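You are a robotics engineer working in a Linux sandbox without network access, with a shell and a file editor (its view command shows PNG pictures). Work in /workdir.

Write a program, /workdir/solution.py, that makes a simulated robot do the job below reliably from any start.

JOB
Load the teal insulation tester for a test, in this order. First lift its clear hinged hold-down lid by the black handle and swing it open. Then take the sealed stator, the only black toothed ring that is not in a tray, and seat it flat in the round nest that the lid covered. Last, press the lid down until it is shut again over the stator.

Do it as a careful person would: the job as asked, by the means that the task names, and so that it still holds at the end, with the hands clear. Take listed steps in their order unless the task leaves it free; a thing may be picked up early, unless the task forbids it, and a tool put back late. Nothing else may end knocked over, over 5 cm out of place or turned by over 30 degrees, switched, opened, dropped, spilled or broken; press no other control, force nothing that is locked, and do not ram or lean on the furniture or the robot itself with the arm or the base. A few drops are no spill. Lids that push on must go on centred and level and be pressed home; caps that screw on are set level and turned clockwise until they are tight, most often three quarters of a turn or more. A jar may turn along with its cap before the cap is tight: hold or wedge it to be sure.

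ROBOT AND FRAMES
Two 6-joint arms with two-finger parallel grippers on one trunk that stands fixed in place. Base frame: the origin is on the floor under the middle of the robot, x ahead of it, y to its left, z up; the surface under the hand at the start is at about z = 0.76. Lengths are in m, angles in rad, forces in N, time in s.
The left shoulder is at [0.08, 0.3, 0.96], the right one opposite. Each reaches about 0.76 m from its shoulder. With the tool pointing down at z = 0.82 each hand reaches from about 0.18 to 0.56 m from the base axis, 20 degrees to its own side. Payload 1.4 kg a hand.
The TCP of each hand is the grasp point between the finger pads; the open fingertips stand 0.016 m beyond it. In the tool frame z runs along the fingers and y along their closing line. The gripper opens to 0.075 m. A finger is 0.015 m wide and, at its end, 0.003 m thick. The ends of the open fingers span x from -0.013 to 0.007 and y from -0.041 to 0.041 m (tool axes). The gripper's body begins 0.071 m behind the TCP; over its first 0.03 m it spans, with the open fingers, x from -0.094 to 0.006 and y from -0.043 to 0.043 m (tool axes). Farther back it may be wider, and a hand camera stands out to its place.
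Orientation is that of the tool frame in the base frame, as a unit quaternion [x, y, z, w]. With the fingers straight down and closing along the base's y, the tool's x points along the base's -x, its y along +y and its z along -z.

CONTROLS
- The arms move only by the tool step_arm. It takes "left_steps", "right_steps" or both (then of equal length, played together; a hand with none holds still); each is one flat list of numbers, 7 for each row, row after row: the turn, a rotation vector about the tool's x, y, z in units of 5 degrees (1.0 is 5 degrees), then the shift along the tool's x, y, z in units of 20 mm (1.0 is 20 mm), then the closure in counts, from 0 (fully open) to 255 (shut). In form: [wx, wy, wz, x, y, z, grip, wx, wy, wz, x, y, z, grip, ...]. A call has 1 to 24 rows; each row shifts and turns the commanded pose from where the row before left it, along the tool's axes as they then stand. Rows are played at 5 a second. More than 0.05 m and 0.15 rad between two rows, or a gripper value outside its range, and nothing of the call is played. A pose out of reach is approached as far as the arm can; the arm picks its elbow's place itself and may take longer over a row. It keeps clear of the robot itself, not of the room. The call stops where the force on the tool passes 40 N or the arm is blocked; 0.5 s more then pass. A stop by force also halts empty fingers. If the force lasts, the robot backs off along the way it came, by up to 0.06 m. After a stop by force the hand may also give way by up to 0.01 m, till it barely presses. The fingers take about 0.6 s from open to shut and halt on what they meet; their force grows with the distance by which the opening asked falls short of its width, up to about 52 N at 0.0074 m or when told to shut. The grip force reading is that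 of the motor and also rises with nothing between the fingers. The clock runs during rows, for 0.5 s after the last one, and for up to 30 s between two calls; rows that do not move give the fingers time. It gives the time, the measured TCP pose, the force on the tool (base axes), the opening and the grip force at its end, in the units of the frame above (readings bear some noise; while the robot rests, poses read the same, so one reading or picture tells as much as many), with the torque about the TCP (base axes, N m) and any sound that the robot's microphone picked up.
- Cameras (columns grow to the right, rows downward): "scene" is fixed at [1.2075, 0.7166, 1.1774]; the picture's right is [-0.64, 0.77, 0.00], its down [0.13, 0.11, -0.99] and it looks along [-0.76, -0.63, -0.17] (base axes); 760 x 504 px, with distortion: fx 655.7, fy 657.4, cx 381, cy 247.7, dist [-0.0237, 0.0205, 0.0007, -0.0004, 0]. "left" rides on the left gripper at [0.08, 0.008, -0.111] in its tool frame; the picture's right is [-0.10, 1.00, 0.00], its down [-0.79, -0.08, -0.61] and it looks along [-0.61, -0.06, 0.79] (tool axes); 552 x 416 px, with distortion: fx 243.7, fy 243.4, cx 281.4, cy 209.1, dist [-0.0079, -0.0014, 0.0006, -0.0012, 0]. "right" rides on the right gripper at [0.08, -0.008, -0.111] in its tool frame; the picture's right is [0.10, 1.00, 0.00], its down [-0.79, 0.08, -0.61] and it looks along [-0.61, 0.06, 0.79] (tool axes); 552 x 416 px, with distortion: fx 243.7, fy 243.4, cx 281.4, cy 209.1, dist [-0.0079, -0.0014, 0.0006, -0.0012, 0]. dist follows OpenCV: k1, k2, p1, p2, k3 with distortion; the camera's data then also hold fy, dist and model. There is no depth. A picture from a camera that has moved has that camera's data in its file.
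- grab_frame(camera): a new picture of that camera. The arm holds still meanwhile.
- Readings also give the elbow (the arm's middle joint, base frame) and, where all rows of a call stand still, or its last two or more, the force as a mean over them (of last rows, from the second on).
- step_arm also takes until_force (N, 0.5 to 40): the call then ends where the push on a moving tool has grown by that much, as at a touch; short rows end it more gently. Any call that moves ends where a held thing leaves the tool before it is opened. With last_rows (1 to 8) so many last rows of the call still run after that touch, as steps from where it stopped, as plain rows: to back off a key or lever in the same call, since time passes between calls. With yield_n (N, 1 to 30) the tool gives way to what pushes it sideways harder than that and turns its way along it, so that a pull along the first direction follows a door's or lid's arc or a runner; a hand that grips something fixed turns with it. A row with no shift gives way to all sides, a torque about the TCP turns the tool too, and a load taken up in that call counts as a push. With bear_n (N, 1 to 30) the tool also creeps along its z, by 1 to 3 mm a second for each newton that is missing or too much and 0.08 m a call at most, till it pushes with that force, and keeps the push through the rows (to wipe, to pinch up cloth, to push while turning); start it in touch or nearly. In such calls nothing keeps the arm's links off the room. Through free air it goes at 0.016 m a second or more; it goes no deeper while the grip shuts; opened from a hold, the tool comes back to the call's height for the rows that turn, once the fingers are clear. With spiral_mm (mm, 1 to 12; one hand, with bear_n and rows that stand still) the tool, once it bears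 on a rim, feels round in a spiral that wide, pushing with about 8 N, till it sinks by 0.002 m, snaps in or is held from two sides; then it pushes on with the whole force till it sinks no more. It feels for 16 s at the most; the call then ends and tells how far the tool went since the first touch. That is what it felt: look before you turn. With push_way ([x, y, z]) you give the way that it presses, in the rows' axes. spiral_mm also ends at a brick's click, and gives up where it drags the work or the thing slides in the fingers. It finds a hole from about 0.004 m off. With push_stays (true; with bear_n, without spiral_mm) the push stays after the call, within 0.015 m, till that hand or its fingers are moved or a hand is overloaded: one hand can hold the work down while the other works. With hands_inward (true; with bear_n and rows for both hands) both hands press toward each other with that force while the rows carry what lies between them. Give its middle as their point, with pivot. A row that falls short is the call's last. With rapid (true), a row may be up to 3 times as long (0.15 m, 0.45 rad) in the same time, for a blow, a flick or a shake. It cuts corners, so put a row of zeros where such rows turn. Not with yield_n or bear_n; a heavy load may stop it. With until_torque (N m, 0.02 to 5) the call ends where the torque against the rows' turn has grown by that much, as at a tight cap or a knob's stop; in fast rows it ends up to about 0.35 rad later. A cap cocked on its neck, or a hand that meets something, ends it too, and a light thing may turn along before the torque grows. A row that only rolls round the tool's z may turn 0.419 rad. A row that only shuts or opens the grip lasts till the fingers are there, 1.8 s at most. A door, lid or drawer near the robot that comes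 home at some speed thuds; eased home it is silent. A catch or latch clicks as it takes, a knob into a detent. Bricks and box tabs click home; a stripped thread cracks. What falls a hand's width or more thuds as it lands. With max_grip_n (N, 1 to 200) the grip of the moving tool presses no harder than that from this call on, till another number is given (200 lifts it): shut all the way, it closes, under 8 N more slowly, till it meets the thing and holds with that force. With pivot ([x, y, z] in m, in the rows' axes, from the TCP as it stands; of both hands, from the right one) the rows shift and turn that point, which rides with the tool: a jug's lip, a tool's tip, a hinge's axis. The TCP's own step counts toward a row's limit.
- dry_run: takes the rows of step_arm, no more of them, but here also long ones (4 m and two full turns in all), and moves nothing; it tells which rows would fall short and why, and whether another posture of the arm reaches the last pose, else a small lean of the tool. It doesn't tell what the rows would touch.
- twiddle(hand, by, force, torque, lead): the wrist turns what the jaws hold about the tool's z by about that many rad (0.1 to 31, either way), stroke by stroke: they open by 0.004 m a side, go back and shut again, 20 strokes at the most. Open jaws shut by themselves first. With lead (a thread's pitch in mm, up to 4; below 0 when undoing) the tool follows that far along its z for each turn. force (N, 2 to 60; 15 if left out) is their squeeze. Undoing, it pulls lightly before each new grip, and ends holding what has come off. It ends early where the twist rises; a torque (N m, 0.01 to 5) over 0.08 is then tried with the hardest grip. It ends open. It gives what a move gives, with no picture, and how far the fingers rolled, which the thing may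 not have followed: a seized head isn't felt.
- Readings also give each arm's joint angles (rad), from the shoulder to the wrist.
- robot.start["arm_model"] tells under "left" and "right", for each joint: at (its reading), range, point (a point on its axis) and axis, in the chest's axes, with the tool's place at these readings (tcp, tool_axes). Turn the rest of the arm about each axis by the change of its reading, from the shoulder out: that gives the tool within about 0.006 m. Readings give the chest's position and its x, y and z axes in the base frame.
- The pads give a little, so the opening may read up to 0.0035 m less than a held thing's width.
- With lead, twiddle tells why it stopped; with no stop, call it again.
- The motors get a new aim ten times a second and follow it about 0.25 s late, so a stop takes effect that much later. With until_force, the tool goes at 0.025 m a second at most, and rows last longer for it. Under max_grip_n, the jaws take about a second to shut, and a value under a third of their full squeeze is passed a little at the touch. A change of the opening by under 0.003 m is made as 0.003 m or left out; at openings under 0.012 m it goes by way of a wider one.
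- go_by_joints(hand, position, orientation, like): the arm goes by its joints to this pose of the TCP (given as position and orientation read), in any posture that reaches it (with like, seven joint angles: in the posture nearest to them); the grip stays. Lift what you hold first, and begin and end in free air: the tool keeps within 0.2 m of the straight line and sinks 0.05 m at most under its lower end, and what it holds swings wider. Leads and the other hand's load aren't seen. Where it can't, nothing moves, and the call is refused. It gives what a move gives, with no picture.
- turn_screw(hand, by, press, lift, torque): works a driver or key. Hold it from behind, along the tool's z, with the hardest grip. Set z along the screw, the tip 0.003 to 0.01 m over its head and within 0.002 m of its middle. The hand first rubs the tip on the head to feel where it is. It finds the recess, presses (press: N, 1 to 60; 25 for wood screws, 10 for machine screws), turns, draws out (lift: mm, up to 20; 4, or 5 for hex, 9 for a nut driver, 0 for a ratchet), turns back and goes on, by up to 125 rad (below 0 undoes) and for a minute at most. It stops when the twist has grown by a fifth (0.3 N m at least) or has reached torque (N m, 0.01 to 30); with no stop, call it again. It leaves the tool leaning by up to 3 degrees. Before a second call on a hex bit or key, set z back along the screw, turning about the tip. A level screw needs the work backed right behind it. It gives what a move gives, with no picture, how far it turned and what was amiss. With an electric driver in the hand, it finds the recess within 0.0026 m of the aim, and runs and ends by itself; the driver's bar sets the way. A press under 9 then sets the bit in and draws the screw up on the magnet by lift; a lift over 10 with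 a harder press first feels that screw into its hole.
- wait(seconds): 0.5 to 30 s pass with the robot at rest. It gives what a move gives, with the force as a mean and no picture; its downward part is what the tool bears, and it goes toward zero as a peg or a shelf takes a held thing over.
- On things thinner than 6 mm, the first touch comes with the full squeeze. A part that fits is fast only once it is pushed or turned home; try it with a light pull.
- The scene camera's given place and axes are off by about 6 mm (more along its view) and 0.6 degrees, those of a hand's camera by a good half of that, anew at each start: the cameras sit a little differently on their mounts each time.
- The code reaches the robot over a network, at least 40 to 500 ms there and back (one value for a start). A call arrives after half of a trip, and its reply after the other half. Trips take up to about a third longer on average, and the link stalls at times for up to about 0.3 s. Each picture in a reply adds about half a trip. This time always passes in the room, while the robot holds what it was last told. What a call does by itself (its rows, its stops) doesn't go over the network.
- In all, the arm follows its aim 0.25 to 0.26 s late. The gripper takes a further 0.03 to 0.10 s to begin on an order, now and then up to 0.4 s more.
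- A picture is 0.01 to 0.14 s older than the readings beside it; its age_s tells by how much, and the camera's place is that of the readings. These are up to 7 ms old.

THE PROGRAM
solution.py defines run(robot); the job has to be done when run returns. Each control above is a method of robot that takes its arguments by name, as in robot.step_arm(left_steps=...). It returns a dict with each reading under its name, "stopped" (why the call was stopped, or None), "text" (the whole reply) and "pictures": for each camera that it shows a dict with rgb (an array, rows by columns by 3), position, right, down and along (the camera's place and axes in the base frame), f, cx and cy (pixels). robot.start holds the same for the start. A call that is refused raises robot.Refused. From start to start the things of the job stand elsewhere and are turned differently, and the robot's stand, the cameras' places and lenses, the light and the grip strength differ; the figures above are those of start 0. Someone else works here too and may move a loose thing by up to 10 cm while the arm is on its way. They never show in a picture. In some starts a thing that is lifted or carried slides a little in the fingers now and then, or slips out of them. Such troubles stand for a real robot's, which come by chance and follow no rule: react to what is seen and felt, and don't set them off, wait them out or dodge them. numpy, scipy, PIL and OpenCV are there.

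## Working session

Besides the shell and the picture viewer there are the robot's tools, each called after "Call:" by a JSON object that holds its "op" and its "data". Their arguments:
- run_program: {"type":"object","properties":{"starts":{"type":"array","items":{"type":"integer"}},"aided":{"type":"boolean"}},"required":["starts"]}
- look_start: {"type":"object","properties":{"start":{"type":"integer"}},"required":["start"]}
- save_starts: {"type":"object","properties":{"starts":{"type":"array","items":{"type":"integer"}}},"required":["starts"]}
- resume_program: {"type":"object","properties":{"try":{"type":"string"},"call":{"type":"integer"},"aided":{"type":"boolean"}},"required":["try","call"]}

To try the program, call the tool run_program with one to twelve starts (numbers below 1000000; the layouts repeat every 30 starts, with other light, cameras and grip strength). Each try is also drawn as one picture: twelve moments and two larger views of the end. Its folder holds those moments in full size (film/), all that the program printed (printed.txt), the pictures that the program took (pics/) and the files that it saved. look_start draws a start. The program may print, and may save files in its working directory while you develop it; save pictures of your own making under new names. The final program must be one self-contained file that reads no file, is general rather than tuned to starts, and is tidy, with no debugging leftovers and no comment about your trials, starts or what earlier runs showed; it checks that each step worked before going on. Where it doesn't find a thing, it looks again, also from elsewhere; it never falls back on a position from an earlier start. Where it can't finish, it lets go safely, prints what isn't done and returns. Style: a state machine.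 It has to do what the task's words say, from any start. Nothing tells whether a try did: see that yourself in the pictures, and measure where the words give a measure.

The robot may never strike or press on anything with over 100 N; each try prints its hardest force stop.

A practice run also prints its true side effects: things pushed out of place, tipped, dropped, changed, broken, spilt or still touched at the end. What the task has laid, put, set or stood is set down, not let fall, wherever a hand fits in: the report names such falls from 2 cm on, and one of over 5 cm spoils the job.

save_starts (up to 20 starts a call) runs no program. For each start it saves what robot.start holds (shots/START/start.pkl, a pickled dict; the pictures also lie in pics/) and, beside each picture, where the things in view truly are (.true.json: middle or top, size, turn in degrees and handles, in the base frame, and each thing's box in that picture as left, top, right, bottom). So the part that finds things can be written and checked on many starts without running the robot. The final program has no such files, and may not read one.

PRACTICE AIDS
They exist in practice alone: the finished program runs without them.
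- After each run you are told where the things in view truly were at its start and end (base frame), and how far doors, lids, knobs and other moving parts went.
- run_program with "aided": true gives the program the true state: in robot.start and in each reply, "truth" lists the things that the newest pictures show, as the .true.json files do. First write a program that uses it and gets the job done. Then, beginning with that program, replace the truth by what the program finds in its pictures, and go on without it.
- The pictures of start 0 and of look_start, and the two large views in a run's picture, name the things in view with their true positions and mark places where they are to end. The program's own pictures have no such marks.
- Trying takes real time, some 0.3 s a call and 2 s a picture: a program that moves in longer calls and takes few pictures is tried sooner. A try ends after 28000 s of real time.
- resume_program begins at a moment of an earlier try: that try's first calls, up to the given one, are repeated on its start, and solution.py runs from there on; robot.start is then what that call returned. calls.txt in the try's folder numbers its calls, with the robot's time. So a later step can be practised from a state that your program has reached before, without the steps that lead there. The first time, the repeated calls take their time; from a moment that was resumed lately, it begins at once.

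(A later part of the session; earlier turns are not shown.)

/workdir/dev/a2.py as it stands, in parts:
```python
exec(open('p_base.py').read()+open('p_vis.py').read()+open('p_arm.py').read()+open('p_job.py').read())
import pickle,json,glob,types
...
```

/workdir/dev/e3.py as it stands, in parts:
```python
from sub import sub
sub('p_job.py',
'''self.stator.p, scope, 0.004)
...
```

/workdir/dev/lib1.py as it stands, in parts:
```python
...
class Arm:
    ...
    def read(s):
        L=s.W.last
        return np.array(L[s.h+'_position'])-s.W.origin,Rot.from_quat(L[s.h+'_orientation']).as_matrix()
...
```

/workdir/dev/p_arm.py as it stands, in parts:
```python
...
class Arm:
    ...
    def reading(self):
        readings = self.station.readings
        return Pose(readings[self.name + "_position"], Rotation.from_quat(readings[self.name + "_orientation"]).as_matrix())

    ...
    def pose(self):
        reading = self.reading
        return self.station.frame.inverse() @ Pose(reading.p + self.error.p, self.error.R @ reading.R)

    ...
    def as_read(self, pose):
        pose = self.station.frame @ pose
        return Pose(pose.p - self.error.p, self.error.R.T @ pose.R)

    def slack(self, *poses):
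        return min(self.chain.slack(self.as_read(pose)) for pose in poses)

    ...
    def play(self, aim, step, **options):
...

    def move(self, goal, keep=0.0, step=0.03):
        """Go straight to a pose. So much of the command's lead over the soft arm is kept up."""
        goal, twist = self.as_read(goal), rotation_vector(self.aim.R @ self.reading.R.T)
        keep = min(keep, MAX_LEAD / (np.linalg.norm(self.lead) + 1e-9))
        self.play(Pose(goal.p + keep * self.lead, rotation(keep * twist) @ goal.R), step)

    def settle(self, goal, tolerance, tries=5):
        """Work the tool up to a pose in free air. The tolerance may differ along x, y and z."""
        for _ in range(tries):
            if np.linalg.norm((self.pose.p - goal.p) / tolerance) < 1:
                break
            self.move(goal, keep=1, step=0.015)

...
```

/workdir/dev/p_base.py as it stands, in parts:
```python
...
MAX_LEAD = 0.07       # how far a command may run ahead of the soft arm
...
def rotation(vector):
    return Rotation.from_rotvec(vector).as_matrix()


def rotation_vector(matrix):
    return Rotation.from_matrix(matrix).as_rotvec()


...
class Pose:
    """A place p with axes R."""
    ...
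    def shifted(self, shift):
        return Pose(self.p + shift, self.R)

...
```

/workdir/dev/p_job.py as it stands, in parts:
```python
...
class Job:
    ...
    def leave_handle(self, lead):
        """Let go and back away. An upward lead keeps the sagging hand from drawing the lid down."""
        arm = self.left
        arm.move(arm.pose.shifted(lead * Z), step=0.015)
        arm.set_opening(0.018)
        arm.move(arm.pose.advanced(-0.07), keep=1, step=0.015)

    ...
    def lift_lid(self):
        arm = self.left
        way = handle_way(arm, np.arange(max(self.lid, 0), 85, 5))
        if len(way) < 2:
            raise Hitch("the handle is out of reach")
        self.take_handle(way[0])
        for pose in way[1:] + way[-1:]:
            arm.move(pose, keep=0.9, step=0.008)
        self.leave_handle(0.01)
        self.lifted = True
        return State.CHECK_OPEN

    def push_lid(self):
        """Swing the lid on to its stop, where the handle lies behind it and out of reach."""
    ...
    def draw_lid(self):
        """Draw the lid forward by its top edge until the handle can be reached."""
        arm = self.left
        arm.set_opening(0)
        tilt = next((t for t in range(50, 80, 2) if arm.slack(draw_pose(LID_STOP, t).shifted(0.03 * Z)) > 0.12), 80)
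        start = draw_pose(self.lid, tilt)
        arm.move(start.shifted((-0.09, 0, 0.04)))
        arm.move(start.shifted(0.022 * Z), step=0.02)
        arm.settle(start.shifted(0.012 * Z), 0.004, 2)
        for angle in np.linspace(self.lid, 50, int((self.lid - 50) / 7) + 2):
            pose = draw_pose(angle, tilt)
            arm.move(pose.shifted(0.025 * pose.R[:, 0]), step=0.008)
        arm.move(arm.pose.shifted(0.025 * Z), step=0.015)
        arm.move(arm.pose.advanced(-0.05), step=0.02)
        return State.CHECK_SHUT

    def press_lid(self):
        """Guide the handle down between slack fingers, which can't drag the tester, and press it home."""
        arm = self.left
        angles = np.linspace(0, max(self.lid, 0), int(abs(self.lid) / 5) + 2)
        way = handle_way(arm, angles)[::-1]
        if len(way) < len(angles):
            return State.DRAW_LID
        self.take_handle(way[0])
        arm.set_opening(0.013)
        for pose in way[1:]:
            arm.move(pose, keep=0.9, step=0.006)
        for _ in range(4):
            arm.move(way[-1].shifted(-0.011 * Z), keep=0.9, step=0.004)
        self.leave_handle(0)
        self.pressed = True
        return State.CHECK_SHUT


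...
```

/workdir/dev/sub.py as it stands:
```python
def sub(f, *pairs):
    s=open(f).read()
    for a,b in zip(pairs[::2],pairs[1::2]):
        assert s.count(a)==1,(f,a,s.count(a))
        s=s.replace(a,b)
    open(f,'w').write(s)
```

```bash
cd /workdir/runs; awk '/== LIFT_LID/{c++} c>=1' 019_start128/log.txt | awk '/== FIND_STATOR/{exit} 1' | grep -v "fit tester" | sed -E 's/ w 0\.0[0-9]* [0-9.]+//' | cut -c1-250 | head -60
```

```text
== LIFT_LID
take_handle:815  opening 0.032 -> 0.0322 0.2 pos [-151.1   37.1  961.4] 
take_handle:816  l t17 k0.0 pos [-108.1   11.4  931. ] err [0.7 0.1 3. ] [ 0.3 -0.2 -0.1] lead [-0.7 -0.1 -3. ] F [1 0 1] 
take_handle:817  l t18 k0.0 pos [-78.8   3.2 906.8] err [-2.8  2.3 -0.8] [0.2 0.3 0. ] lead [ 2.8 -2.3  0.8] F [-4  4  3] 
   look#2 take_handle:818  LID -0.0 ST [-241. -245.  760.] yaw 11.0 tilt 0
      sight True error [10.1  2.2 -8. ] [ 1.   1.4 -1.6]
      lid 0.0
take_handle:824  l t20 k1 pos [-59.3  -4.8 897.6] err [ 0.3 -0.6  0.3] [ 0.  -0.  -0.1] lead [ 2.5 -1.7  0.5] F [-2  1  2] 
take_handle:825  l t22 k1 pos [-35.5 -11.8 881.9] err [-0.5  0.2 -0.1] [-0.   0.   0.1] lead [ 3.  -1.9  0.6] F [-4  1  1] 
take_handle:827  opening 0 -> 0.0097 29.0 pos [-34.7 -12.7 880.2] 
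lift_lid:946     l t26 k0.9 pos [-33.7 -12.9 880.6] err [ -1.9  -0.9 -10.6] [ 0.9  0.4 -0.3] lead [ 3.8  0.1 12.7] F [ 1 -2 -5] 
lift_lid:946     l t27 k0.9 pos [-30.9 -12.5 888.6] err [ -3.   -0.5 -11.5] [ 0.9  1.1 -0.4] lead [ 6.5  0.6 22.9] F [-1 -3 -6] 
lift_lid:946     l t29 k0.9 pos [-26.5 -12.1 898.5] err [ -3.4  -0.1 -10.1] [ 0.9  1.5 -0.7] lead [ 9.2  0.7 30.7] F [ 7 -7 -8] 
lift_lid:946     l t30 k0.9 pos [-22.9 -11.9 905.5] err [ -5.3   0.1 -11.2] [ 1.   1.7 -0.3] lead [13.5  0.5 38.8] F [ 3 -5 -9] 
lift_lid:946     l t32 k0.9 pos [-17.5 -11.5 914.1] err [ -6.    0.5 -10.1] [ 1.   1.6 -0.4] lead [18.2  0.  45. ] F [ 1 -3 -9] 
lift_lid:946     l t33 k0.9 pos [ -8.9 -11.4 925.8] err [-4.2  0.6 -5.4] [ 0.9  1.  -0.5] lead [20.6 -0.6 45.9] F [  0  -2 -10] 
lift_lid:946     l t34 k0.9 pos [ -1.9 -11.4 932.2] err [-4.6  0.6 -5.4] [ 0.9  0.8 -0.7] lead [23.1 -1.1 46.7] F [-5  1 -8] 
lift_lid:946     l t36 k0.9 pos [  5.3 -11.4 938.4] err [-5.3  0.6 -4.9] [ 0.7  1.1 -0.7] lead [26.  -1.5 46.9] F [-5  1 -9] 
lift_lid:946     l t37 k0.9 pos [ 13.8 -11.3 943.6] err [-5.1  0.7 -4.7] [ 0.5  1.2 -0.7] lead [28.5 -2.  46.9] F [-10   4  -6] 
lift_lid:946     l t38 k0.9 pos [ 23.2 -11.2 948.5] err [-4.5  0.8 -4. ] [ 0.7  1.1 -0.6] lead [30.2 -2.6 46.2] F [-11   5  -6] 
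lift_lid:946     l t40 k0.9 pos [ 33.1 -11.4 952.4] err [-3.7  0.6 -3.6] [ 0.5  0.8 -0.6] lead [30.9 -2.9 45.2] F [-13   6  -6] 
lift_lid:946     l t41 k0.9 pos [ 42.7 -11.3 955.5] err [-3.5  0.7 -3.2] [ 0.6  1.  -0.7] lead [31.2 -3.3 43.8] F [-2  1 -3] 
lift_lid:946     l t42 k0.9 pos [ 53.2 -11.3 957.2] err [-2.5  0.7 -3.3] [ 0.5  0.5 -0.8] lead [30.7 -3.6 42.7] F [-10   4  -6] 
   !! step_arm {'left hand out of reach, approached as far as the arm can': 'row 2 (row 2: joint 6 at its end (1 is at the shoulder); short by 0.005 m and 0.052 rad)'}
LIFT_LID: the left arm was stopped: out of reach
withdraw:788     l t44 k0.0 pos [ 57.8 -11.3 957.9] err [0. 0. 0.] [0. 0. 0.] lead [ 0. -0.  0.] F [-8  3 -6] 
withdraw:790     opening 0.0208 -> 0.0211 1.7 pos [ 67.  -11.8 963.8] 
attempt:766      l t47 k0.0 pos [  66.9   21.3 1036.3] err [23.2 -0.3 28.4] [-4.3 -7.   3.8] lead [-23.2   0.3 -28.4] F [ 9 -5  3] 
   !! step_arm {'left hand out of reach, approached as far as the arm can': 'row 2 (row 2: joint 6 at its end (1 is at the shoulder); short by 0.018 m and 0.087 rad)'}
While getting clear: the left arm was stopped: out of reach
== CHECK_OPEN
inspections:800  l t53 k0.0 pos [-148.5   33.8  967.5] err [ 1.5 -1.2  2.5] [-0.6  0.1  0.5] lead [-1.5  1.2 -2.5] F [ 3 -6  2] 
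inspections:801  opening 0.075 -> 0.075 0.0 pos [-149.    33.5  966.7] 
   look#3 inspections:802  LID 73.0 ST [-241. -245.  760.] yaw 11.0 tilt 0
      sight True error [ 9.6  5.6 -8.3] [ 0.9  1.7 -1.1]
      lid 68.0
== PUSH_LID
push_lid:954     opening 0 -> 0.0 0.0 pos [-149.7   37.2  967.6] 
push_lid:956     l t63 k0.0 pos [-63.   27.6 933.3] err [ 1.6 -1.3  9.1] [-1.  -1.   0.4] lead [-1.6  1.3 -9.1] F [-1 -2  3] 
push_lid:957     l t64 k1 pos [-53.4  31.7 918.3] err [-3.8  2.8 -5.9] [0.4 0.5 0.2] lead [ 2.1 -1.5 -3.2] F [-6  4  1] 
push_lid:957     l t65 k1 pos [-49.3  27.9 924.4] err [ 0.3 -1.   0.2] [-0.2  0.1 -0.2] lead [ 1.8 -0.5 -3.4] F [-2  2 -1] 
push_lid:959     l t67 k0.8 pos [ -9.4  29.  928.4] err [0.2 0.1 4.2] [-0.3 -0.5  0. ] lead [ 1.2 -0.5 -6.9] F [-3  3  0] 
push_lid:959     l t68 k0.8 pos [  0.   28.7 932.9] err [-1.6 -0.2  1.2] [ 0.1 -0.1 -0. ] lead [ 2.6 -0.2 -6.7] F [-5  3  0] 
push_lid:959     l t70 k0.8 pos [ 12.4  28.7 939.4] err [-1.2 -0.2  1.4] [-0.1 -0.1  0. ] lead [ 3.3  0.  -6.7] F [-5  2  0] 
push_lid:959     l t71 k0.8 pos [ 25.8  28.3 944.3] err [-0.4 -0.6  1.2] [-0.3 -0.1  0.1] lead [ 3.   0.6 -6.6] F [-5  3  0] 
push_lid:959     l t72 k0.8 pos [ 37.7  28.3 947.9] err [-1.5 -0.6  1.1] [-0.3  0.1 -0. ] lead [ 3.9  1.1 -6.4] F [-5  2  0] 
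push_lid:959     l t73 k0.8 pos [ 41.9  29.3 947.7] err [-10.6   0.4  -1.4] [ 1.   1.5 -0.3] lead [13.7  0.5 -3.8] F [-15   6   4] 
push_lid:960     l t75 k0.0 pos [-52.3  29.4 948.7] err [1.9 0.5 0.6] [0.2 0.1 0.1] lead [-1.9 -0.5 -0.6] F [ 4 -3  0] 
== CHECK_OPEN
inspections:800  l t77 k0.0 pos [-150.6   36.8  961.3] err [-0.6  1.8 -3.7] [-0.   0.3 -0.2] lead [ 0.6 -1.8  3.7] F [ 1  1 -3] 
inspections:801  opening 0.075 -> 0.075 0.0 pos [-150.1   36.5  962.9] 
   look#4 inspections:802  LID 95.0 ST [-241. -245.  760.] yaw 11.0 tilt 0
      sight True error [ 9.3  5.3 -7.9] [ 0.9  1.9 -1.1]
      lid 95.5
```

```bash
cd /workdir/runs; awk '/== DRAW_LID/{c++} c>=1' 019_start127/log.txt | grep -v "fit tester" | sed -E 's/ w 0\.0[0-9]* [0-9.]+//' | cut -c1-250 | awk '/== PRESS_LID/{p++} p<2' | head -60
```

```text
== DRAW_LID
draw_lid:1047    opening 0 -> 0.0 44.9 pos [-139.8   32.4  976.9] 
draw_lid:1050    l t229 k0.0 pos [   1.8   -0.4 1045.9] err [ 4.1 -0.  21.7] [-2.1 -2.8  1.1] lead [ -4.1   0.  -21.7] F [-5  1 -3] 
draw_lid:1051    l t231 k0.0 pos [  94.3   -1.7 1036.3] err [ 6.6 -1.3 30.1] [-2.2 -3.2  1.2] lead [ -6.6   1.3 -30.1] F [-7  2 -2] 
draw_lid:1052    l t233 k1 pos [ 91.   -1.2 997.3] err [ 3.3 -0.8  1.1] [ 0.1 -0.1 -0.4] lead [-10.    2.1 -31.3] F [-8  2 -1] 
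draw_lid:1055    l t234 k0.0 pos [ 90.3  -0.6 983. ] err [13.2 -3.1 21.3] [-1.5 -3.3  0.4] lead [-13.2   3.1 -21.3] F [ 8 -4  1] 
draw_lid:1055    l t235 k0.0 pos [ 77.    0.6 984.9] err [14.6 -1.9 22.4] [-1.9 -3.7  0.2] lead [-14.6   1.9 -22.4] F [10 -4  2] 
draw_lid:1055    l t236 k0.0 pos [ 62.8   0.5 985. ] err [15.2 -2.  23.4] [-2.  -3.9  0.6] lead [-15.2   2.  -23.4] F [11 -3  2] 
draw_lid:1055    l t238 k0.0 pos [ 49.4   0.8 983.1] err [16.3 -1.7 24. ] [-1.9 -3.9  0.5] lead [-16.3   1.7 -24. ] F [ 7 -2  1] 
draw_lid:1055    l t239 k0.0 pos [ 36.6   0.6 980.2] err [17.6 -1.9 25.3] [-1.9 -4.2  0.8] lead [-17.6   1.9 -25.3] F [ 9 -4  1] 
draw_lid:1055    l t240 k0.0 pos [ 24.    0.7 975.7] err [18.6 -1.8 26.5] [-2.  -4.6  0.9] lead [-18.6   1.8 -26.5] F [ 8 -3  2] 
draw_lid:1055    l t242 k0.0 pos [ 12.8   0.6 970.5] err [20.3 -1.9 28.5] [-2.  -4.8  1.1] lead [-20.3   1.9 -28.5] F [6 0 2] 
draw_lid:1055    l t243 k0.0 pos [  1.2   0.1 962.7] err [20.6 -2.4 29.3] [-2.1 -4.9  1. ] lead [-20.6   2.4 -29.3] F [ 3 -2  2] 
draw_lid:1056    l t245 k0.0 pos [ 11.2  -0.9 994.1] err [10.  -1.   6.4] [-1.2 -1.6  0.8] lead [-10.    1.   -6.4] F [-2  1 -4] 
draw_lid:1057    l t246 k0.0 pos [ -23.9    9.9 1021.4] err [10.8 -0.5 11.1] [-1.1 -2.2  0.8] lead [-10.8   0.5 -11.1] F [ 8 -5  2] 
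== CHECK_SHUT
inspections:800  l t248 k0.0 pos [-136.7   29.8  973.9] err [13.3 -5.2  8.9] [-1.9 -3.   0.4] lead [-13.3   5.2  -8.9] F [ 6 -2  1] 
inspections:801  opening 0.075 -> 0.075 0.1 pos [-138.9   31.4  971.7] 
   look#28 inspections:802  LID 54.3 ST [  1.   0. 812.] yaw 2.0 tilt 0
      sight True error [-9.1  5.1  6.8] [-1.7 -2.   0.1]
      lid 54.0
== PRESS_LID
take_handle:815  opening 0.032 -> 0.0321 0.0 pos [-139.2   31.   971.2] 
take_handle:816  l t256 k0.0 pos [  -4.7    9.7 1049.4] err [ 6.4 -1.6 20.3] [-1.4 -3.3  0.5] lead [ -6.4   1.6 -20.3] F [ 4 -2  1] 
take_handle:817  l t257 k0.0 pos [  14.9    1.5 1018.3] err [ 5.5  0.5 22. ] [-1.3 -2.5  0.5] lead [ -5.5  -0.5 -22. ] F [-15   4  -5] 
   look#29 take_handle:818  LID 54.3 ST [  1.   0. 812.] yaw 2.0 tilt 0
      sight True error [-8.7 10.7  7.7] [-1.9 -2.4 -0. ]
      lid 50.5
take_handle:824  l t259 k1 pos [ 24.3  -5.4 981.9] err [ 4.7 -1.2  1.9] [-0.6 -0.4 -0.1] lead [-10.2   0.6 -23.9] F [-4  2  0] 
take_handle:824  l t260 k1 pos [ 21.2  -4.1 969. ] err [  1.6   0.1 -11. ] [0.2 0.5 0.2] lead [-11.8   0.5 -13. ] F [11 -3  3] 
take_handle:824  l t262 k1 pos [ 18.9  -4.6 972.1] err [-0.7 -0.4 -7.9] [0.2 0.7 0.2] lead [-11.1   0.9  -5.1] F [-3  1 -4] 
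take_handle:824  l t263 k1 pos [ 18.5  -4.2 984. ] err [-1.1  0.   4. ] [-0.1 -0.1  0.1] lead [-10.    0.8  -9.2] F [ 2 -1 -2] 
take_handle:824  l t264 k1 pos [ 19.  -4. 984.] err [-0.6  0.2  4. ] [-0.1 -0.3  0.1] lead [ -9.4   0.6 -13.2] F [ 0  1 -1] 
take_handle:825  l t265 k1 pos [ 34.6 -10.6 964.8] err [-0.4  1.4  9.4] [ 0.  -0.2 -0. ] lead [ -9.   -0.8 -22.6] F [-9  3 -2] 
take_handle:826  l t266 k1 pos [ 37.7 -13.7 960.5] err [ 2.7 -1.7  5.1] [-0.3 -0.8 -0.1] lead [-11.8   0.9 -27.7] F [-2  2  1] 
take_handle:826  l t268 k1 pos [ 37.2 -13.3 954.7] err [ 2.2 -1.3 -0.7] [-0.1 -0.4 -0.2] lead [-14.    2.2 -27. ] F [2 0 2] 
take_handle:826  l t269 k1 pos [ 33.8 -11.8 950. ] err [-1.2  0.2 -5.4] [0.2 0.7 0.2] lead [-12.9   2.  -21.6] F [-9  4 -3] 
take_handle:827  opening 0 -> 0.0085 25.6 pos [ 31.8 -11.  948.1] 
press_lid:1068   opening 0.013 -> 0.0126 0.1 pos [ 32.7 -11.2 948.8] 
press_lid:1070   l t274 k0.9 pos [ 29.8 -11.  945.9] err [ 3.7  1.  -5.9] [ 0.3 -0.3  0.3] lead [-14.3   0.2 -12.5] F [-2  0 -2] 
press_lid:1070   l t275 k0.9 pos [ 21.6 -12.1 947.9] err [ 4.1 -0.1  0.4] [-0.2 -0.4  0.3] lead [-17.    0.3 -11.6] F [ 8 -3  0] 
press_lid:1070   l t277 k0.9 pos [ 12.  -12.2 944.4] err [ 2.6 -0.2  1.9] [-0.3 -0.7  0. ] lead [-17.9   0.5 -12.3] F [ 9 -2  1] 
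press_lid:1070   l t278 k0.9 pos [  2.6 -11.7 938.7] err [0.9 0.3 1.9] [-0.2 -0.1  0.3] lead [-17.    0.1 -13. ] F [-4  2 -2] 
press_lid:1070   l t279 k0.9 pos [ -4.2 -13.6 928.6] err [ 1.3 -1.6 -1.9] [-0.3  0.8  0.1] lead [-16.6   1.7  -9.8] F [11 -3  1] 
press_lid:1070   l t280 k0.9 pos [-10.9 -13.1 927.2] err [ 1.2 -1.1  3.6] [-0.7 -0.4  0.1] lead [-16.1   2.6 -12.4] F [ 9 -3  0] 
press_lid:1070   l t282 k0.9 pos [-16.  -12.2 916.5] err [ 2.1 -0.2  0.4] [ 0.2 -0.1  0.1] lead [-16.6   2.5 -11.6] F [10 -3 -1] 
press_lid:1070   l t283 k0.9 pos [-21.6 -12.3 909. ] err [ 1.8 -0.3  0.8] [-0.2  0.1  0.1] lead [-16.7   2.6 -11.2] F [ 6 -1  0] 
press_lid:1070   l t284 k0.9 pos [-26.3 -12.6 900.4] err [ 1.7 -0.6  0.6] [-0.2 -0.2  0.1] lead [-16.7   2.9 -10.7] F [ 4 -1 -1] 
press_lid:1070   l t286 k0.9 pos [-30.3 -13.2 893.8] err [ 1.6 -1.2  2.7] [-0.3 -0.4  0.1] lead [-16.7   3.8 -12.4] F [ 6 -1 -2] 
press_lid:1070   l t287 k0.9 pos [-31.7 -13.2 893.9] err [ 3.3 -1.2 11.9] [-0.9 -1.3  0.1] lead [-18.3   4.6 -23.1] F [0 0 2] 
   !! step_arm {'heard': 'click'}
press_lid:1072   l t289 k0.9 pos [-33.  -13.4 874.8] err [ 2.  -1.4  3.8] [-0.  -0.5  0.2] lead [-18.6   5.6 -24.5] F [0 1 3] 
press_lid:1072   l t290 k0.9 pos [-32.  -12.6 874.8] err [ 3.  -0.6  3.8] [-0.2 -0.6  0.2] lead [-19.7   5.6 -25.9] F [-4  1  2] 
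press_lid:1072   l t291 k0.9 pos [-32.4 -13.5 875. ] err [ 2.6 -1.5  4. ] [-0.1 -0.8  0.1] lead [-20.4   6.5 -27.3] F [ 3 -2  1] 
press_lid:1072   l t292 k0.9 pos [-31.8 -12.4 874.8] err [ 3.2 -0.4  3.8] [-0.2 -0.8  0.3] lead [-21.6   6.3 -28.3] F [ 1 -1  3] 
leave_handle:834 l t294 k0.0 pos [-25.7 -14.3 877.1] err [ 6.1 -1.9  2.3] [-0.2  0.   0.3] lead [-6.1  1.9 -2.3] F [-6  2  1] 
   !! step_arm {'left hand out of reach, approached as far as the arm can': "row 1 (row 1: the arm can't take that pose from this posture; short by 0.0 m and 0.052 rad)"}
PRESS_LID: the left arm was stopped: out of reach
withdraw:788     l t296 k0.0 pos [-27.4 -13.7 874.7] err [ 0.  -0.1  0. ] [0. 0. 0.] lead [0.  0.1 0. ] F [ 0 -1  1] 
attempt:766      l t298 k0.0 pos [-58.5  14.9 914.7] err [11.8 -3.8 13.4] [-0.2 -0.1  0.3] lead [-11.8   3.8 -13.4] F [ 7 -3 -2] 
```

```bash
cd /workdir/dev; cat > s1.py <<'EOF'
import glob,re,numpy as np
def vec(s): return np.array([float(x) for x in s.split()])
rows=[]
for f in sorted(glob.glob('/workdir/runs/01[6-9]_*/log.txt')+glob.glob('/workdir/runs/02*/log.txt')):
    t=open(f).read()
    if '== DRAW_LID' not in t: continue
    blk=t.split('== DRAW_LID')[1]; d,rest=blk.split('== ',1)
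    L=[(m[0],vec(m[1]),vec(m[2]),vec(m[3])) for m in re.findall(r'(k[01])[.\d]* pos \[(.*?)\] err \[(.*?)\] \[.*?\] lead \[(.*?)\]',d)]
    lid=re.search(r'LID ([-\d.]+)',rest).group(1); mv=re.findall(r'NESTMOVED \[(.*?)\]',t)
    k=max([i for i,l in enumerate(L[:5]) if l[0]=='k1'],default=1)
    rows.append((L[k][3][2],f"{f[14:-8]:13s} e0 {L[0][2][[0,2]]} e1 {L[1][2][[0,2]]} lead {L[k][3][[0,2]]} e_first {L[k+1][2][[0,2]]} e_last {L[-3][2][[0,2]]} lid {lid} n {t.count('== DRAW_LID')} {mv[-1] if mv else ''}"))
for _,r in sorted(rows): print(re.sub(r' +',' ',r))
EOF
python3 s1.py | awk 'NR<=12 || NR%3==0 || NR>36'
```

```text
019_start127 e0 [ 4.1 21.7] e1 [ 6.6 30.1] lead [-10. -31.3] e_first [13.2 21.3] e_last [20.6 29.3] lid 54.3 n 1 
019_start129 e0 [ 3.1 19.6] e1 [ 5. 26.4] lead [ -7.7 -28.9] e_first [13.1 19.3] e_last [12.7 13.9] lid 46.0 n 1 
019_start133 e0 [-1.4 9.2] e1 [ 0.5 13.9] lead [ 0.1 -17.6] e_first [12.3 21.1] e_last [3.9 1.4] lid 37.9 n 1 
018_start126 e0 [-0.3 9.2] e1 [ 0.2 13.6] lead [ -0.5 -16. ] e_first [12.8 24.8] e_last [4.7 2.6] lid 38.4 n 1 
018_start120 e0 [-1.6 11.4] e1 [-0.5 14. ] lead [ 0.4 -15.1] e_first [11.2 24.3] e_last [2.4 4.6] lid 38.8 n 1 -3. 1. 0.
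018_start131 e0 [ 1.2 12.2] e1 [ 2.4 14. ] lead [ -2.2 -11.9] e_first [13.5 22.1] e_last [6.7 5.2] lid 39.8 n 1 
018_start125 e0 [-1.7 9. ] e1 [ 2.2 11.9] lead [ -3.3 -10.5] e_first [14.6 21.5] e_last [5.6 2.2] lid 39.2 n 1 
019_start128 e0 [-0.5 5.3] e1 [1.4 7.2] lead [ -2.1 -10. ] e_first [12.7 18.3] e_last [ 4.9 -1.1] lid 38.5 n 1 
017_start25 e0 [-2.7 3.8] e1 [-2. 6.] lead [ 1.2 -9. ] e_first [13.1 21.8] e_last [ 1.2 -3.9] lid 34.7 n 1 
018_start130 e0 [0.1 8.7] e1 [0.6 8.5] lead [ 0.3 -8.8] e_first [13.1 24.1] e_last [ 4. -0.5] lid 37.0 n 1 
017_start24 e0 [-0.4 3.9] e1 [-1.3 4.8] lead [ 1.7 -8.7] e_first [12.6 20.5] e_last [ 1.1 -5.6] lid 35.9 n 1 
017_start20 e0 [-3.2 0.6] e1 [-2.4 4.5] lead [ 1. -8.2] e_first [10.4 20.3] e_last [ 1.7 -4.8] lid 35.8 n 1 
016_start3 e0 [-0.9 4.5] e1 [-1.5 3.7] lead [ 0.9 -7.6] e_first [14.2 20.2] e_last [ 2.2 -4.6] lid 35.1 n 1 
017_start16 e0 [-3. 4.9] e1 [-2. 7.1] lead [ 2.3 -7.1] e_first [10.2 23. ] e_last [ 2.1 -5.2] lid 35.4 n 1 
019_start136 e0 [-1.4 4.6] e1 [-0.9 6.7] lead [ 0.2 -6.5] e_first [11. 22.] e_last [ 2. -5.] lid 35.5 n 1 
019_start137 e0 [-3.4 0.3] e1 [-2.6 5.1] lead [ 2.4 -5.6] e_first [ 9. 22.7] e_last [ 0.8 -5.4] lid 34.4 n 1 
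019_start151 e0 [-2.3 2.6] e1 [0. 5.6] lead [ 0.3 -4.3] e_first [10.4 23.9] e_last [ 1.9 -6.8] lid 34.5 n 1 
017_start27 e0 [-3.2 1.8] e1 [-2.5 4. ] lead [ 3. -3.2] e_first [13. 21.3] e_last [ 1.8 -3.2] lid 35.5 n 1 
017_start22 e0 [-2.4 3.6] e1 [-1.2 7.3] lead [ 1.9 -0.2] e_first [11. 23.6] e_last [ 1.6 -5. ] lid 35.1 n 1 
016_start7 e0 [-1.6 4.8] e1 [0.4 8. ] lead [0.3 2.3] e_first [ 9.5 21.1] e_last [ 1.2 -5. ] lid 35.7 n 1 
018_start123 e0 [1.3 4.8] e1 [ 2.9 11.6] lead [-3. 6.9] e_first [13.5 21.3] e_last [ 6.2 -1.1] lid 38.7 n 1 
```

```bash
cd /workdir/dev; cat > e4.py <<'EOF'
from sub import sub
sub('p_arm.py',
'''    def move(self, goal, keep=0.0, step=0.03):
        """Go straight to a pose. So much of the command's lead over the soft arm is kept up."""
        goal, twist = self.as_read(goal), rotation_vector(self.aim.R @ self.reading.R.T)
        keep = min(keep, MAX_LEAD / (np.linalg.norm(self.lead) + 1e-9))
        self.play(Pose(goal.p + keep * self.lead, rotation(keep * twist) @ goal.R), step)
''','''    def command(self, goal, keep):
        """The command for a pose that keeps up so much of the present lead over the soft arm."""
        goal, twist = self.as_read(goal), rotation_vector(self.aim.R @ self.reading.R.T)
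        keep = min(keep, MAX_LEAD / (np.linalg.norm(self.lead) + 1e-9))
        return Pose(goal.p + keep * self.lead, rotation(keep * twist) @ goal.R)

    def move(self, goal, keep=0.0, step=0.03):
        self.play(self.command(goal, keep), step)
''')
sub('p_job.py',
'''        for pose in way[1:] + way[-1:]:
            arm.move(pose, keep=0.9, step=0.008)
        self.leave_handle(0.01)
        self.lifted = True
''','''        for pose in way[1:] + way[-1:]:
            if arm.chain.slack(arm.command(pose, 0.9)) < 0.01:
                break
            arm.move(pose, keep=0.9, step=0.008)
        self.lifted = True
        self.leave_handle(0.01)
''',
'''        arm.move(start.shifted(0.022 * Z), step=0.02)
        arm.settle(start.shifted(0.012 * Z), 0.004, 2)
''','''        arm.move(start.shifted(0.022 * Z), step=0.02)
        free_lead = arm.lead
        arm.settle(start.shifted(0.012 * Z), 0.004, 2)
''',
'''pose.shifted(0.025 * pose.R[:, 0]), step=0.008)
''','''pose.shifted(0.02 * pose.R[:, 0] + free_lead), step=0.008)
''',
'''        self.leave_handle(0)
        self.pressed = True
''','''        self.pressed = True
        self.leave_handle(0)
''')
EOF
python3 e4.py; cd /workdir/runs;  awk '/forced drop/{c=1} c' 019_start133/log.txt | grep -E "^==|look#|fit stator|^[A-Z_]+:" | awk '/== GRASP_STATOR/{c++} c>=1' | awk '/== FIND_STATOR/{s=1} /== GRASP_STATOR/{s=0} !s' | awk '/fit stator/{match($0,/\] 0\.[0-9]+/); v=substr($0,RSTART+2,RLENGTH-2)+0; if (v>b){b=v;l=$0}; next} {if (l) print l; l="";b=0; print}' | cut -c1-110 | awk '/== CHECK_SHUT/{exit} 1' | head -64
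```

```text
== GRASP_STATOR
   look#17 follow_stato:840  LID 95.0 ST [-23. -15. 821.] yaw 43.0 tilt 19
      fit stator [20 19 28] 0.46 [-15.1  -4.8 824.7] tilt 20.3 yaw 41.5
   look#18 follow_stato:840  LID 95.0 ST [-23. -15. 821.] yaw 43.0 tilt 19
      fit stator [ 9 11  5] 0.18 [-23.6  -7.2 820.8] tilt 0.1 yaw 37.6
GRASP_STATOR: the stator isn't where it was seen
== GRASP_STATOR
   look#20 follow_stato:840  LID 95.0 ST [-23. -15. 821.] yaw 43.0 tilt 19
      fit stator [31 20 25] 0.52 [-18.3  -2.9 823.2] tilt 18.5 yaw 42.9
   look#21 follow_stato:840  LID 95.0 ST [-23. -15. 821.] yaw 43.0 tilt 19
      fit stator [12 12 24] 0.34 [-16.5  -5.1 824.1] tilt 17.8 yaw 40.7
GRASP_STATOR: the stator isn't where it was seen
== GRASP_STATOR
   look#23 follow_stato:840  LID 95.0 ST [-23. -15. 821.] yaw 43.0 tilt 19
      fit stator [28 21 21] 0.47 [-15.   -4.2 824.6] tilt 17.6 yaw 41.8
   look#24 follow_stato:840  LID 95.0 ST [-23. -15. 821.] yaw 43.0 tilt 19
      fit stator [19 12  4] 0.26 [-17.8  -5.3 825. ] tilt 18.2 yaw 9.1
GRASP_STATOR: the stator isn't where it was seen
== GRASP_STATOR
   look#26 follow_stato:840  LID 95.0 ST [-23. -15. 821.] yaw 43.0 tilt 19
      fit stator [33 20 27] 0.54 [-15.5  -6.5 822.2] tilt 21.5 yaw 42.4
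   look#27 follow_stato:840  LID 95.0 ST [-23. -15. 821.] yaw 43.0 tilt 19
      fit stator [32 21 28] 0.56 [-16.3  -8.4 822.5] tilt 21.6 yaw 40.7
   look#28 follow_stato:840  LID 95.0 ST [-23. -15. 821.] yaw 43.0 tilt 19
      fit stator [26 14 29] 0.56 [-17.7  -8.5 822.1] tilt 20.8 yaw 42.5
   look#29 see_held:849  LID 95.0 ST [-22. -17. 840.] yaw 2.0 tilt 18
      fit stator [29  7 20] 0.48 [-16.   -8.9 841.9] tilt 20.4 yaw 1.1
== SEAT_STATOR
   look#30 see_held:849  LID 95.0 ST [-55.  -2. 851.] yaw 42.0 tilt 3
      fit stator [26  4 23] 0.45 [-51.4   3.5 853.8] tilt 1.3 yaw 41.5
   look#31 see_held:849  LID 95.0 ST [ -5.  -4. 854.] yaw 43.0 tilt 6
      fit stator [23 11 30] 0.56 [ -1.7  -2.5 852.5] tilt 3.9 yaw 41.9
   look#32 see_held:849  LID 95.0 ST [ -2.   1. 840.] yaw 43.0 tilt 2
      fit stator [21  9 26] 0.49 [ -0.3   0.5 838.7] tilt 1.0 yaw 41.8
   look#33 see_held:849  LID 95.0 ST [  7.  -3. 832.] yaw 4.0 tilt 19
      fit stator [12  6 12] 0.3 [  6.4  -4.9 836.1] tilt 18.5 yaw 1.6
SEAT_STATOR: the stator doesn't sit in the fingers
== CHECK_SEAT
   look#34 inspections:802  LID 95.0 ST [-141.   -3.  760.] yaw 35.0 tilt 0
      fit stator [13  2  6] 0.14 [  5.8  -3.7 815. ] tilt 4.6 yaw 9.7
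   look#35 inspections:802  LID 95.0 ST [-141.   -3.  760.] yaw 35.0 tilt 0
      fit stator [14  0  4] 0.12 [  3.7  -8.  815.9] tilt 3.1 yaw 26.2
   look#36 inspections:802  LID 95.0 ST [-141.   -3.  760.] yaw 35.0 tilt 0
      fit stator [4 3 2] 0.06 [ -1.9   1.1 813.9] tilt 1.7 yaw 39.8
== GRASP_STATOR
   look#39 follow_stato:840  LID 95.0 ST [-141.   -3.  760.] yaw 35.0 tilt 0
      fit stator [27 15 27] 0.47 [-137.1    2.   759.2] tilt 1.8 yaw 34.4
   look#40 follow_stato:840  LID 95.0 ST [-141.   -3.  760.] yaw 35.0 tilt 0
      fit stator [28 15 31] 0.52 [-138.2    2.3  760.2] tilt 2.4 yaw 34.9
   look#41 follow_stato:840  LID 95.0 ST [-141.   -3.  760.] yaw 35.0 tilt 0
      fit stator [27  9 33] 0.57 [-138.5    2.5  760.7] tilt 2.3 yaw 34.8
   look#42 see_held:849  LID 95.0 ST [-142.    1.  784.] yaw 39.0 tilt 1
      fit stator [28  6 19] 0.45 [-138.     4.7  785.2] tilt 2.6 yaw 37.7
== SEAT_STATOR
   look#43 see_held:849  LID 95.0 ST [-160.   -3.  786.] yaw 20.0 tilt 2
      fit stator [27  6 22] 0.46 [-156.1    0.2  788. ] tilt 0.6 yaw 19.6
   look#44 see_held:849  LID 95.0 ST [-60.  -8. 858.] yaw 40.0 tilt 3
      fit stator [29  7 25] 0.52 [-54.9  -2.  859.5] tilt 1.4 yaw 40.1
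   look#45 see_held:849  LID 95.0 ST [ -1.   0. 845.] yaw 42.0 tilt 2
      fit stator [21  8 27] 0.47 [  0.    0.6 843.9] tilt 0.3 yaw 41.9
   look#46 see_held:849  LID 95.0 ST [ -1.   0. 842.] yaw 42.0 tilt 2
      fit stator [25  9 22] 0.47 [  0.6  -0.4 840.9] tilt 0.5 yaw 41.5
   look#47 see_held:849  LID 95.0 ST [ -1.   1. 823.] yaw 42.0 tilt 2
      fit stator [21  7 26] 0.46 [ -0.    0.3 821.6] tilt 0.1 yaw 41.5
```

```bash
cd /workdir/dev; cat > s2.py <<'EOF'
import glob,re,sys,numpy as np
from collections import defaultdict
def vec(s): return np.array([float(x) for x in s.split()])
pats=sys.argv[1:] or ['01[6-9]']
out=[]
for f in sorted(sum((glob.glob(f'/workdir/runs/{p}_*/log.txt') for p in pats),[])):
    t=open(f).read(); D=defaultdict(list)
    for blk in t.split('   look#')[1:]:
        head=blk.split('\n')[0]; tag=head.split()[1][:8]
        m=re.search(r'ST \[(.*?)\] yaw [\d.]+ tilt (\d+)',head)
        for x in re.findall(r'fit tester \[(.*?)\] ([\d.]+)',blk): D['T'].append((float(x[1]),vec(x[0]).sum(),tag))
        if not m or int(m[2])>8: continue
        st=vec(m[1]); fits=[(float(s),vec(n).sum()) for n,s,p in re.findall(r'fit stator \[(.*?)\] ([\d.]+) \[(.*?)\]',blk) if np.linalg.norm(vec(p)-st)<16]
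        if fits: D[tag].append(max(fits))
    g=lambda k: '%.2f/%3d'%(min(x[0] for x in D[k]),min(x[1] for x in D[k])) if D[k] else '   -    '
    out.append((min([x[0] for x in D['see_held']] or [1]),f"{f[14:-8]:13s} find {g('find_sta')} follow {g('follow_s')} held {g('see_held')} seat {g('inspecti')} tester {g('T')} {min(D['T'])[2]}"))
for _,l in sorted(out): print(l)
EOF
python3 s2.py | awk 'NR<=16 || NR%4==0'
```

```text
016_start12   find 0.72/103 follow 0.66/ 86 held 0.44/ 45 seat 0.70/107 tester 0.60/ 94 inspecti
017_start22   find 0.70/100 follow 0.60/ 76 held 0.45/ 54 seat 0.61/ 90 tester 0.58/ 88 inspecti
019_start133  find 0.61/ 90 follow 0.47/ 64 held 0.45/ 53 seat 0.61/ 89 tester 0.52/ 78 find_sta
018_start126  find 0.71/101 follow 0.29/ 39 held 0.47/ 56 seat 0.67/103 tester 0.51/ 90 see_held
019_start127  find 0.67/ 98 follow 0.48/ 62 held 0.47/ 54 seat 0.60/ 90 tester 0.54/ 95 inspecti
017_start23   find 0.66/ 93 follow 0.54/ 68 held 0.48/ 59 seat 0.60/ 88 tester 0.58/ 85 inspecti
018_start127  find 0.63/ 63 follow 0.45/ 55 held 0.48/ 58 seat 0.63/ 94 tester 0.55/ 85 see_held
018_start128  find 0.76/112 follow 0.51/ 67 held 0.48/ 61 seat    -     tester 0.43/ 86 see_held
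016_start9    find 0.63/ 86 follow 0.57/ 72 held 0.50/ 59 seat 0.61/ 91 tester 0.54/ 83 inspecti
019_start128  find 0.71/106 follow 0.52/ 67 held 0.50/ 59 seat 0.59/ 91 tester 0.53/ 93 inspecti
019_start137  find 0.64/ 89 follow 0.49/ 65 held 0.50/ 64 seat 0.60/ 90 tester 0.49/ 89 inspecti
018_start121  find 0.76/103 follow 0.54/ 67 held 0.51/ 65 seat 0.70/105 tester 0.58/ 90 inspecti
018_start123  find 0.65/ 92 follow 0.39/ 52 held 0.51/ 64 seat 0.56/ 84 tester 0.50/ 88 inspecti
017_start15   find 0.70/ 99 follow 0.58/ 72 held 0.52/ 61 seat 0.72/106 tester 0.59/ 81 inspecti
017_start16   find 0.69/ 99 follow 0.48/ 61 held 0.52/ 60 seat 0.61/ 90 tester 0.53/ 98 inspecti
017_start29   find 0.79/107 follow 0.59/ 76 held 0.53/ 65 seat 0.70/105 tester 0.56/ 87 inspecti
018_start130  find 0.65/ 55 follow 0.58/ 72 held 0.54/ 64 seat 0.72/107 tester 0.53/ 78 inspecti
019_start135  find 0.74/110 follow 0.56/ 75 held 0.56/ 72 seat 0.77/113 tester 0.55/ 94 inspecti
019_start134  find 0.61/ 86 follow 0.59/ 76 held 0.58/ 68 seat 0.64/ 95 tester 0.51/ 84 inspecti
016_start5    find 0.77/110 follow 0.59/ 72 held 0.59/ 70 seat 0.70/105 tester 0.61/ 88 inspecti
018_start120  find 0.68/ 94 follow 0.64/ 82 held 0.60/ 72 seat 0.72/107 tester 0.62/ 94 inspecti
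019_start151  find 0.63/ 79 follow 0.57/ 74 held 0.62/ 75 seat 0.77/112 tester 0.25/ 35 see_held
```

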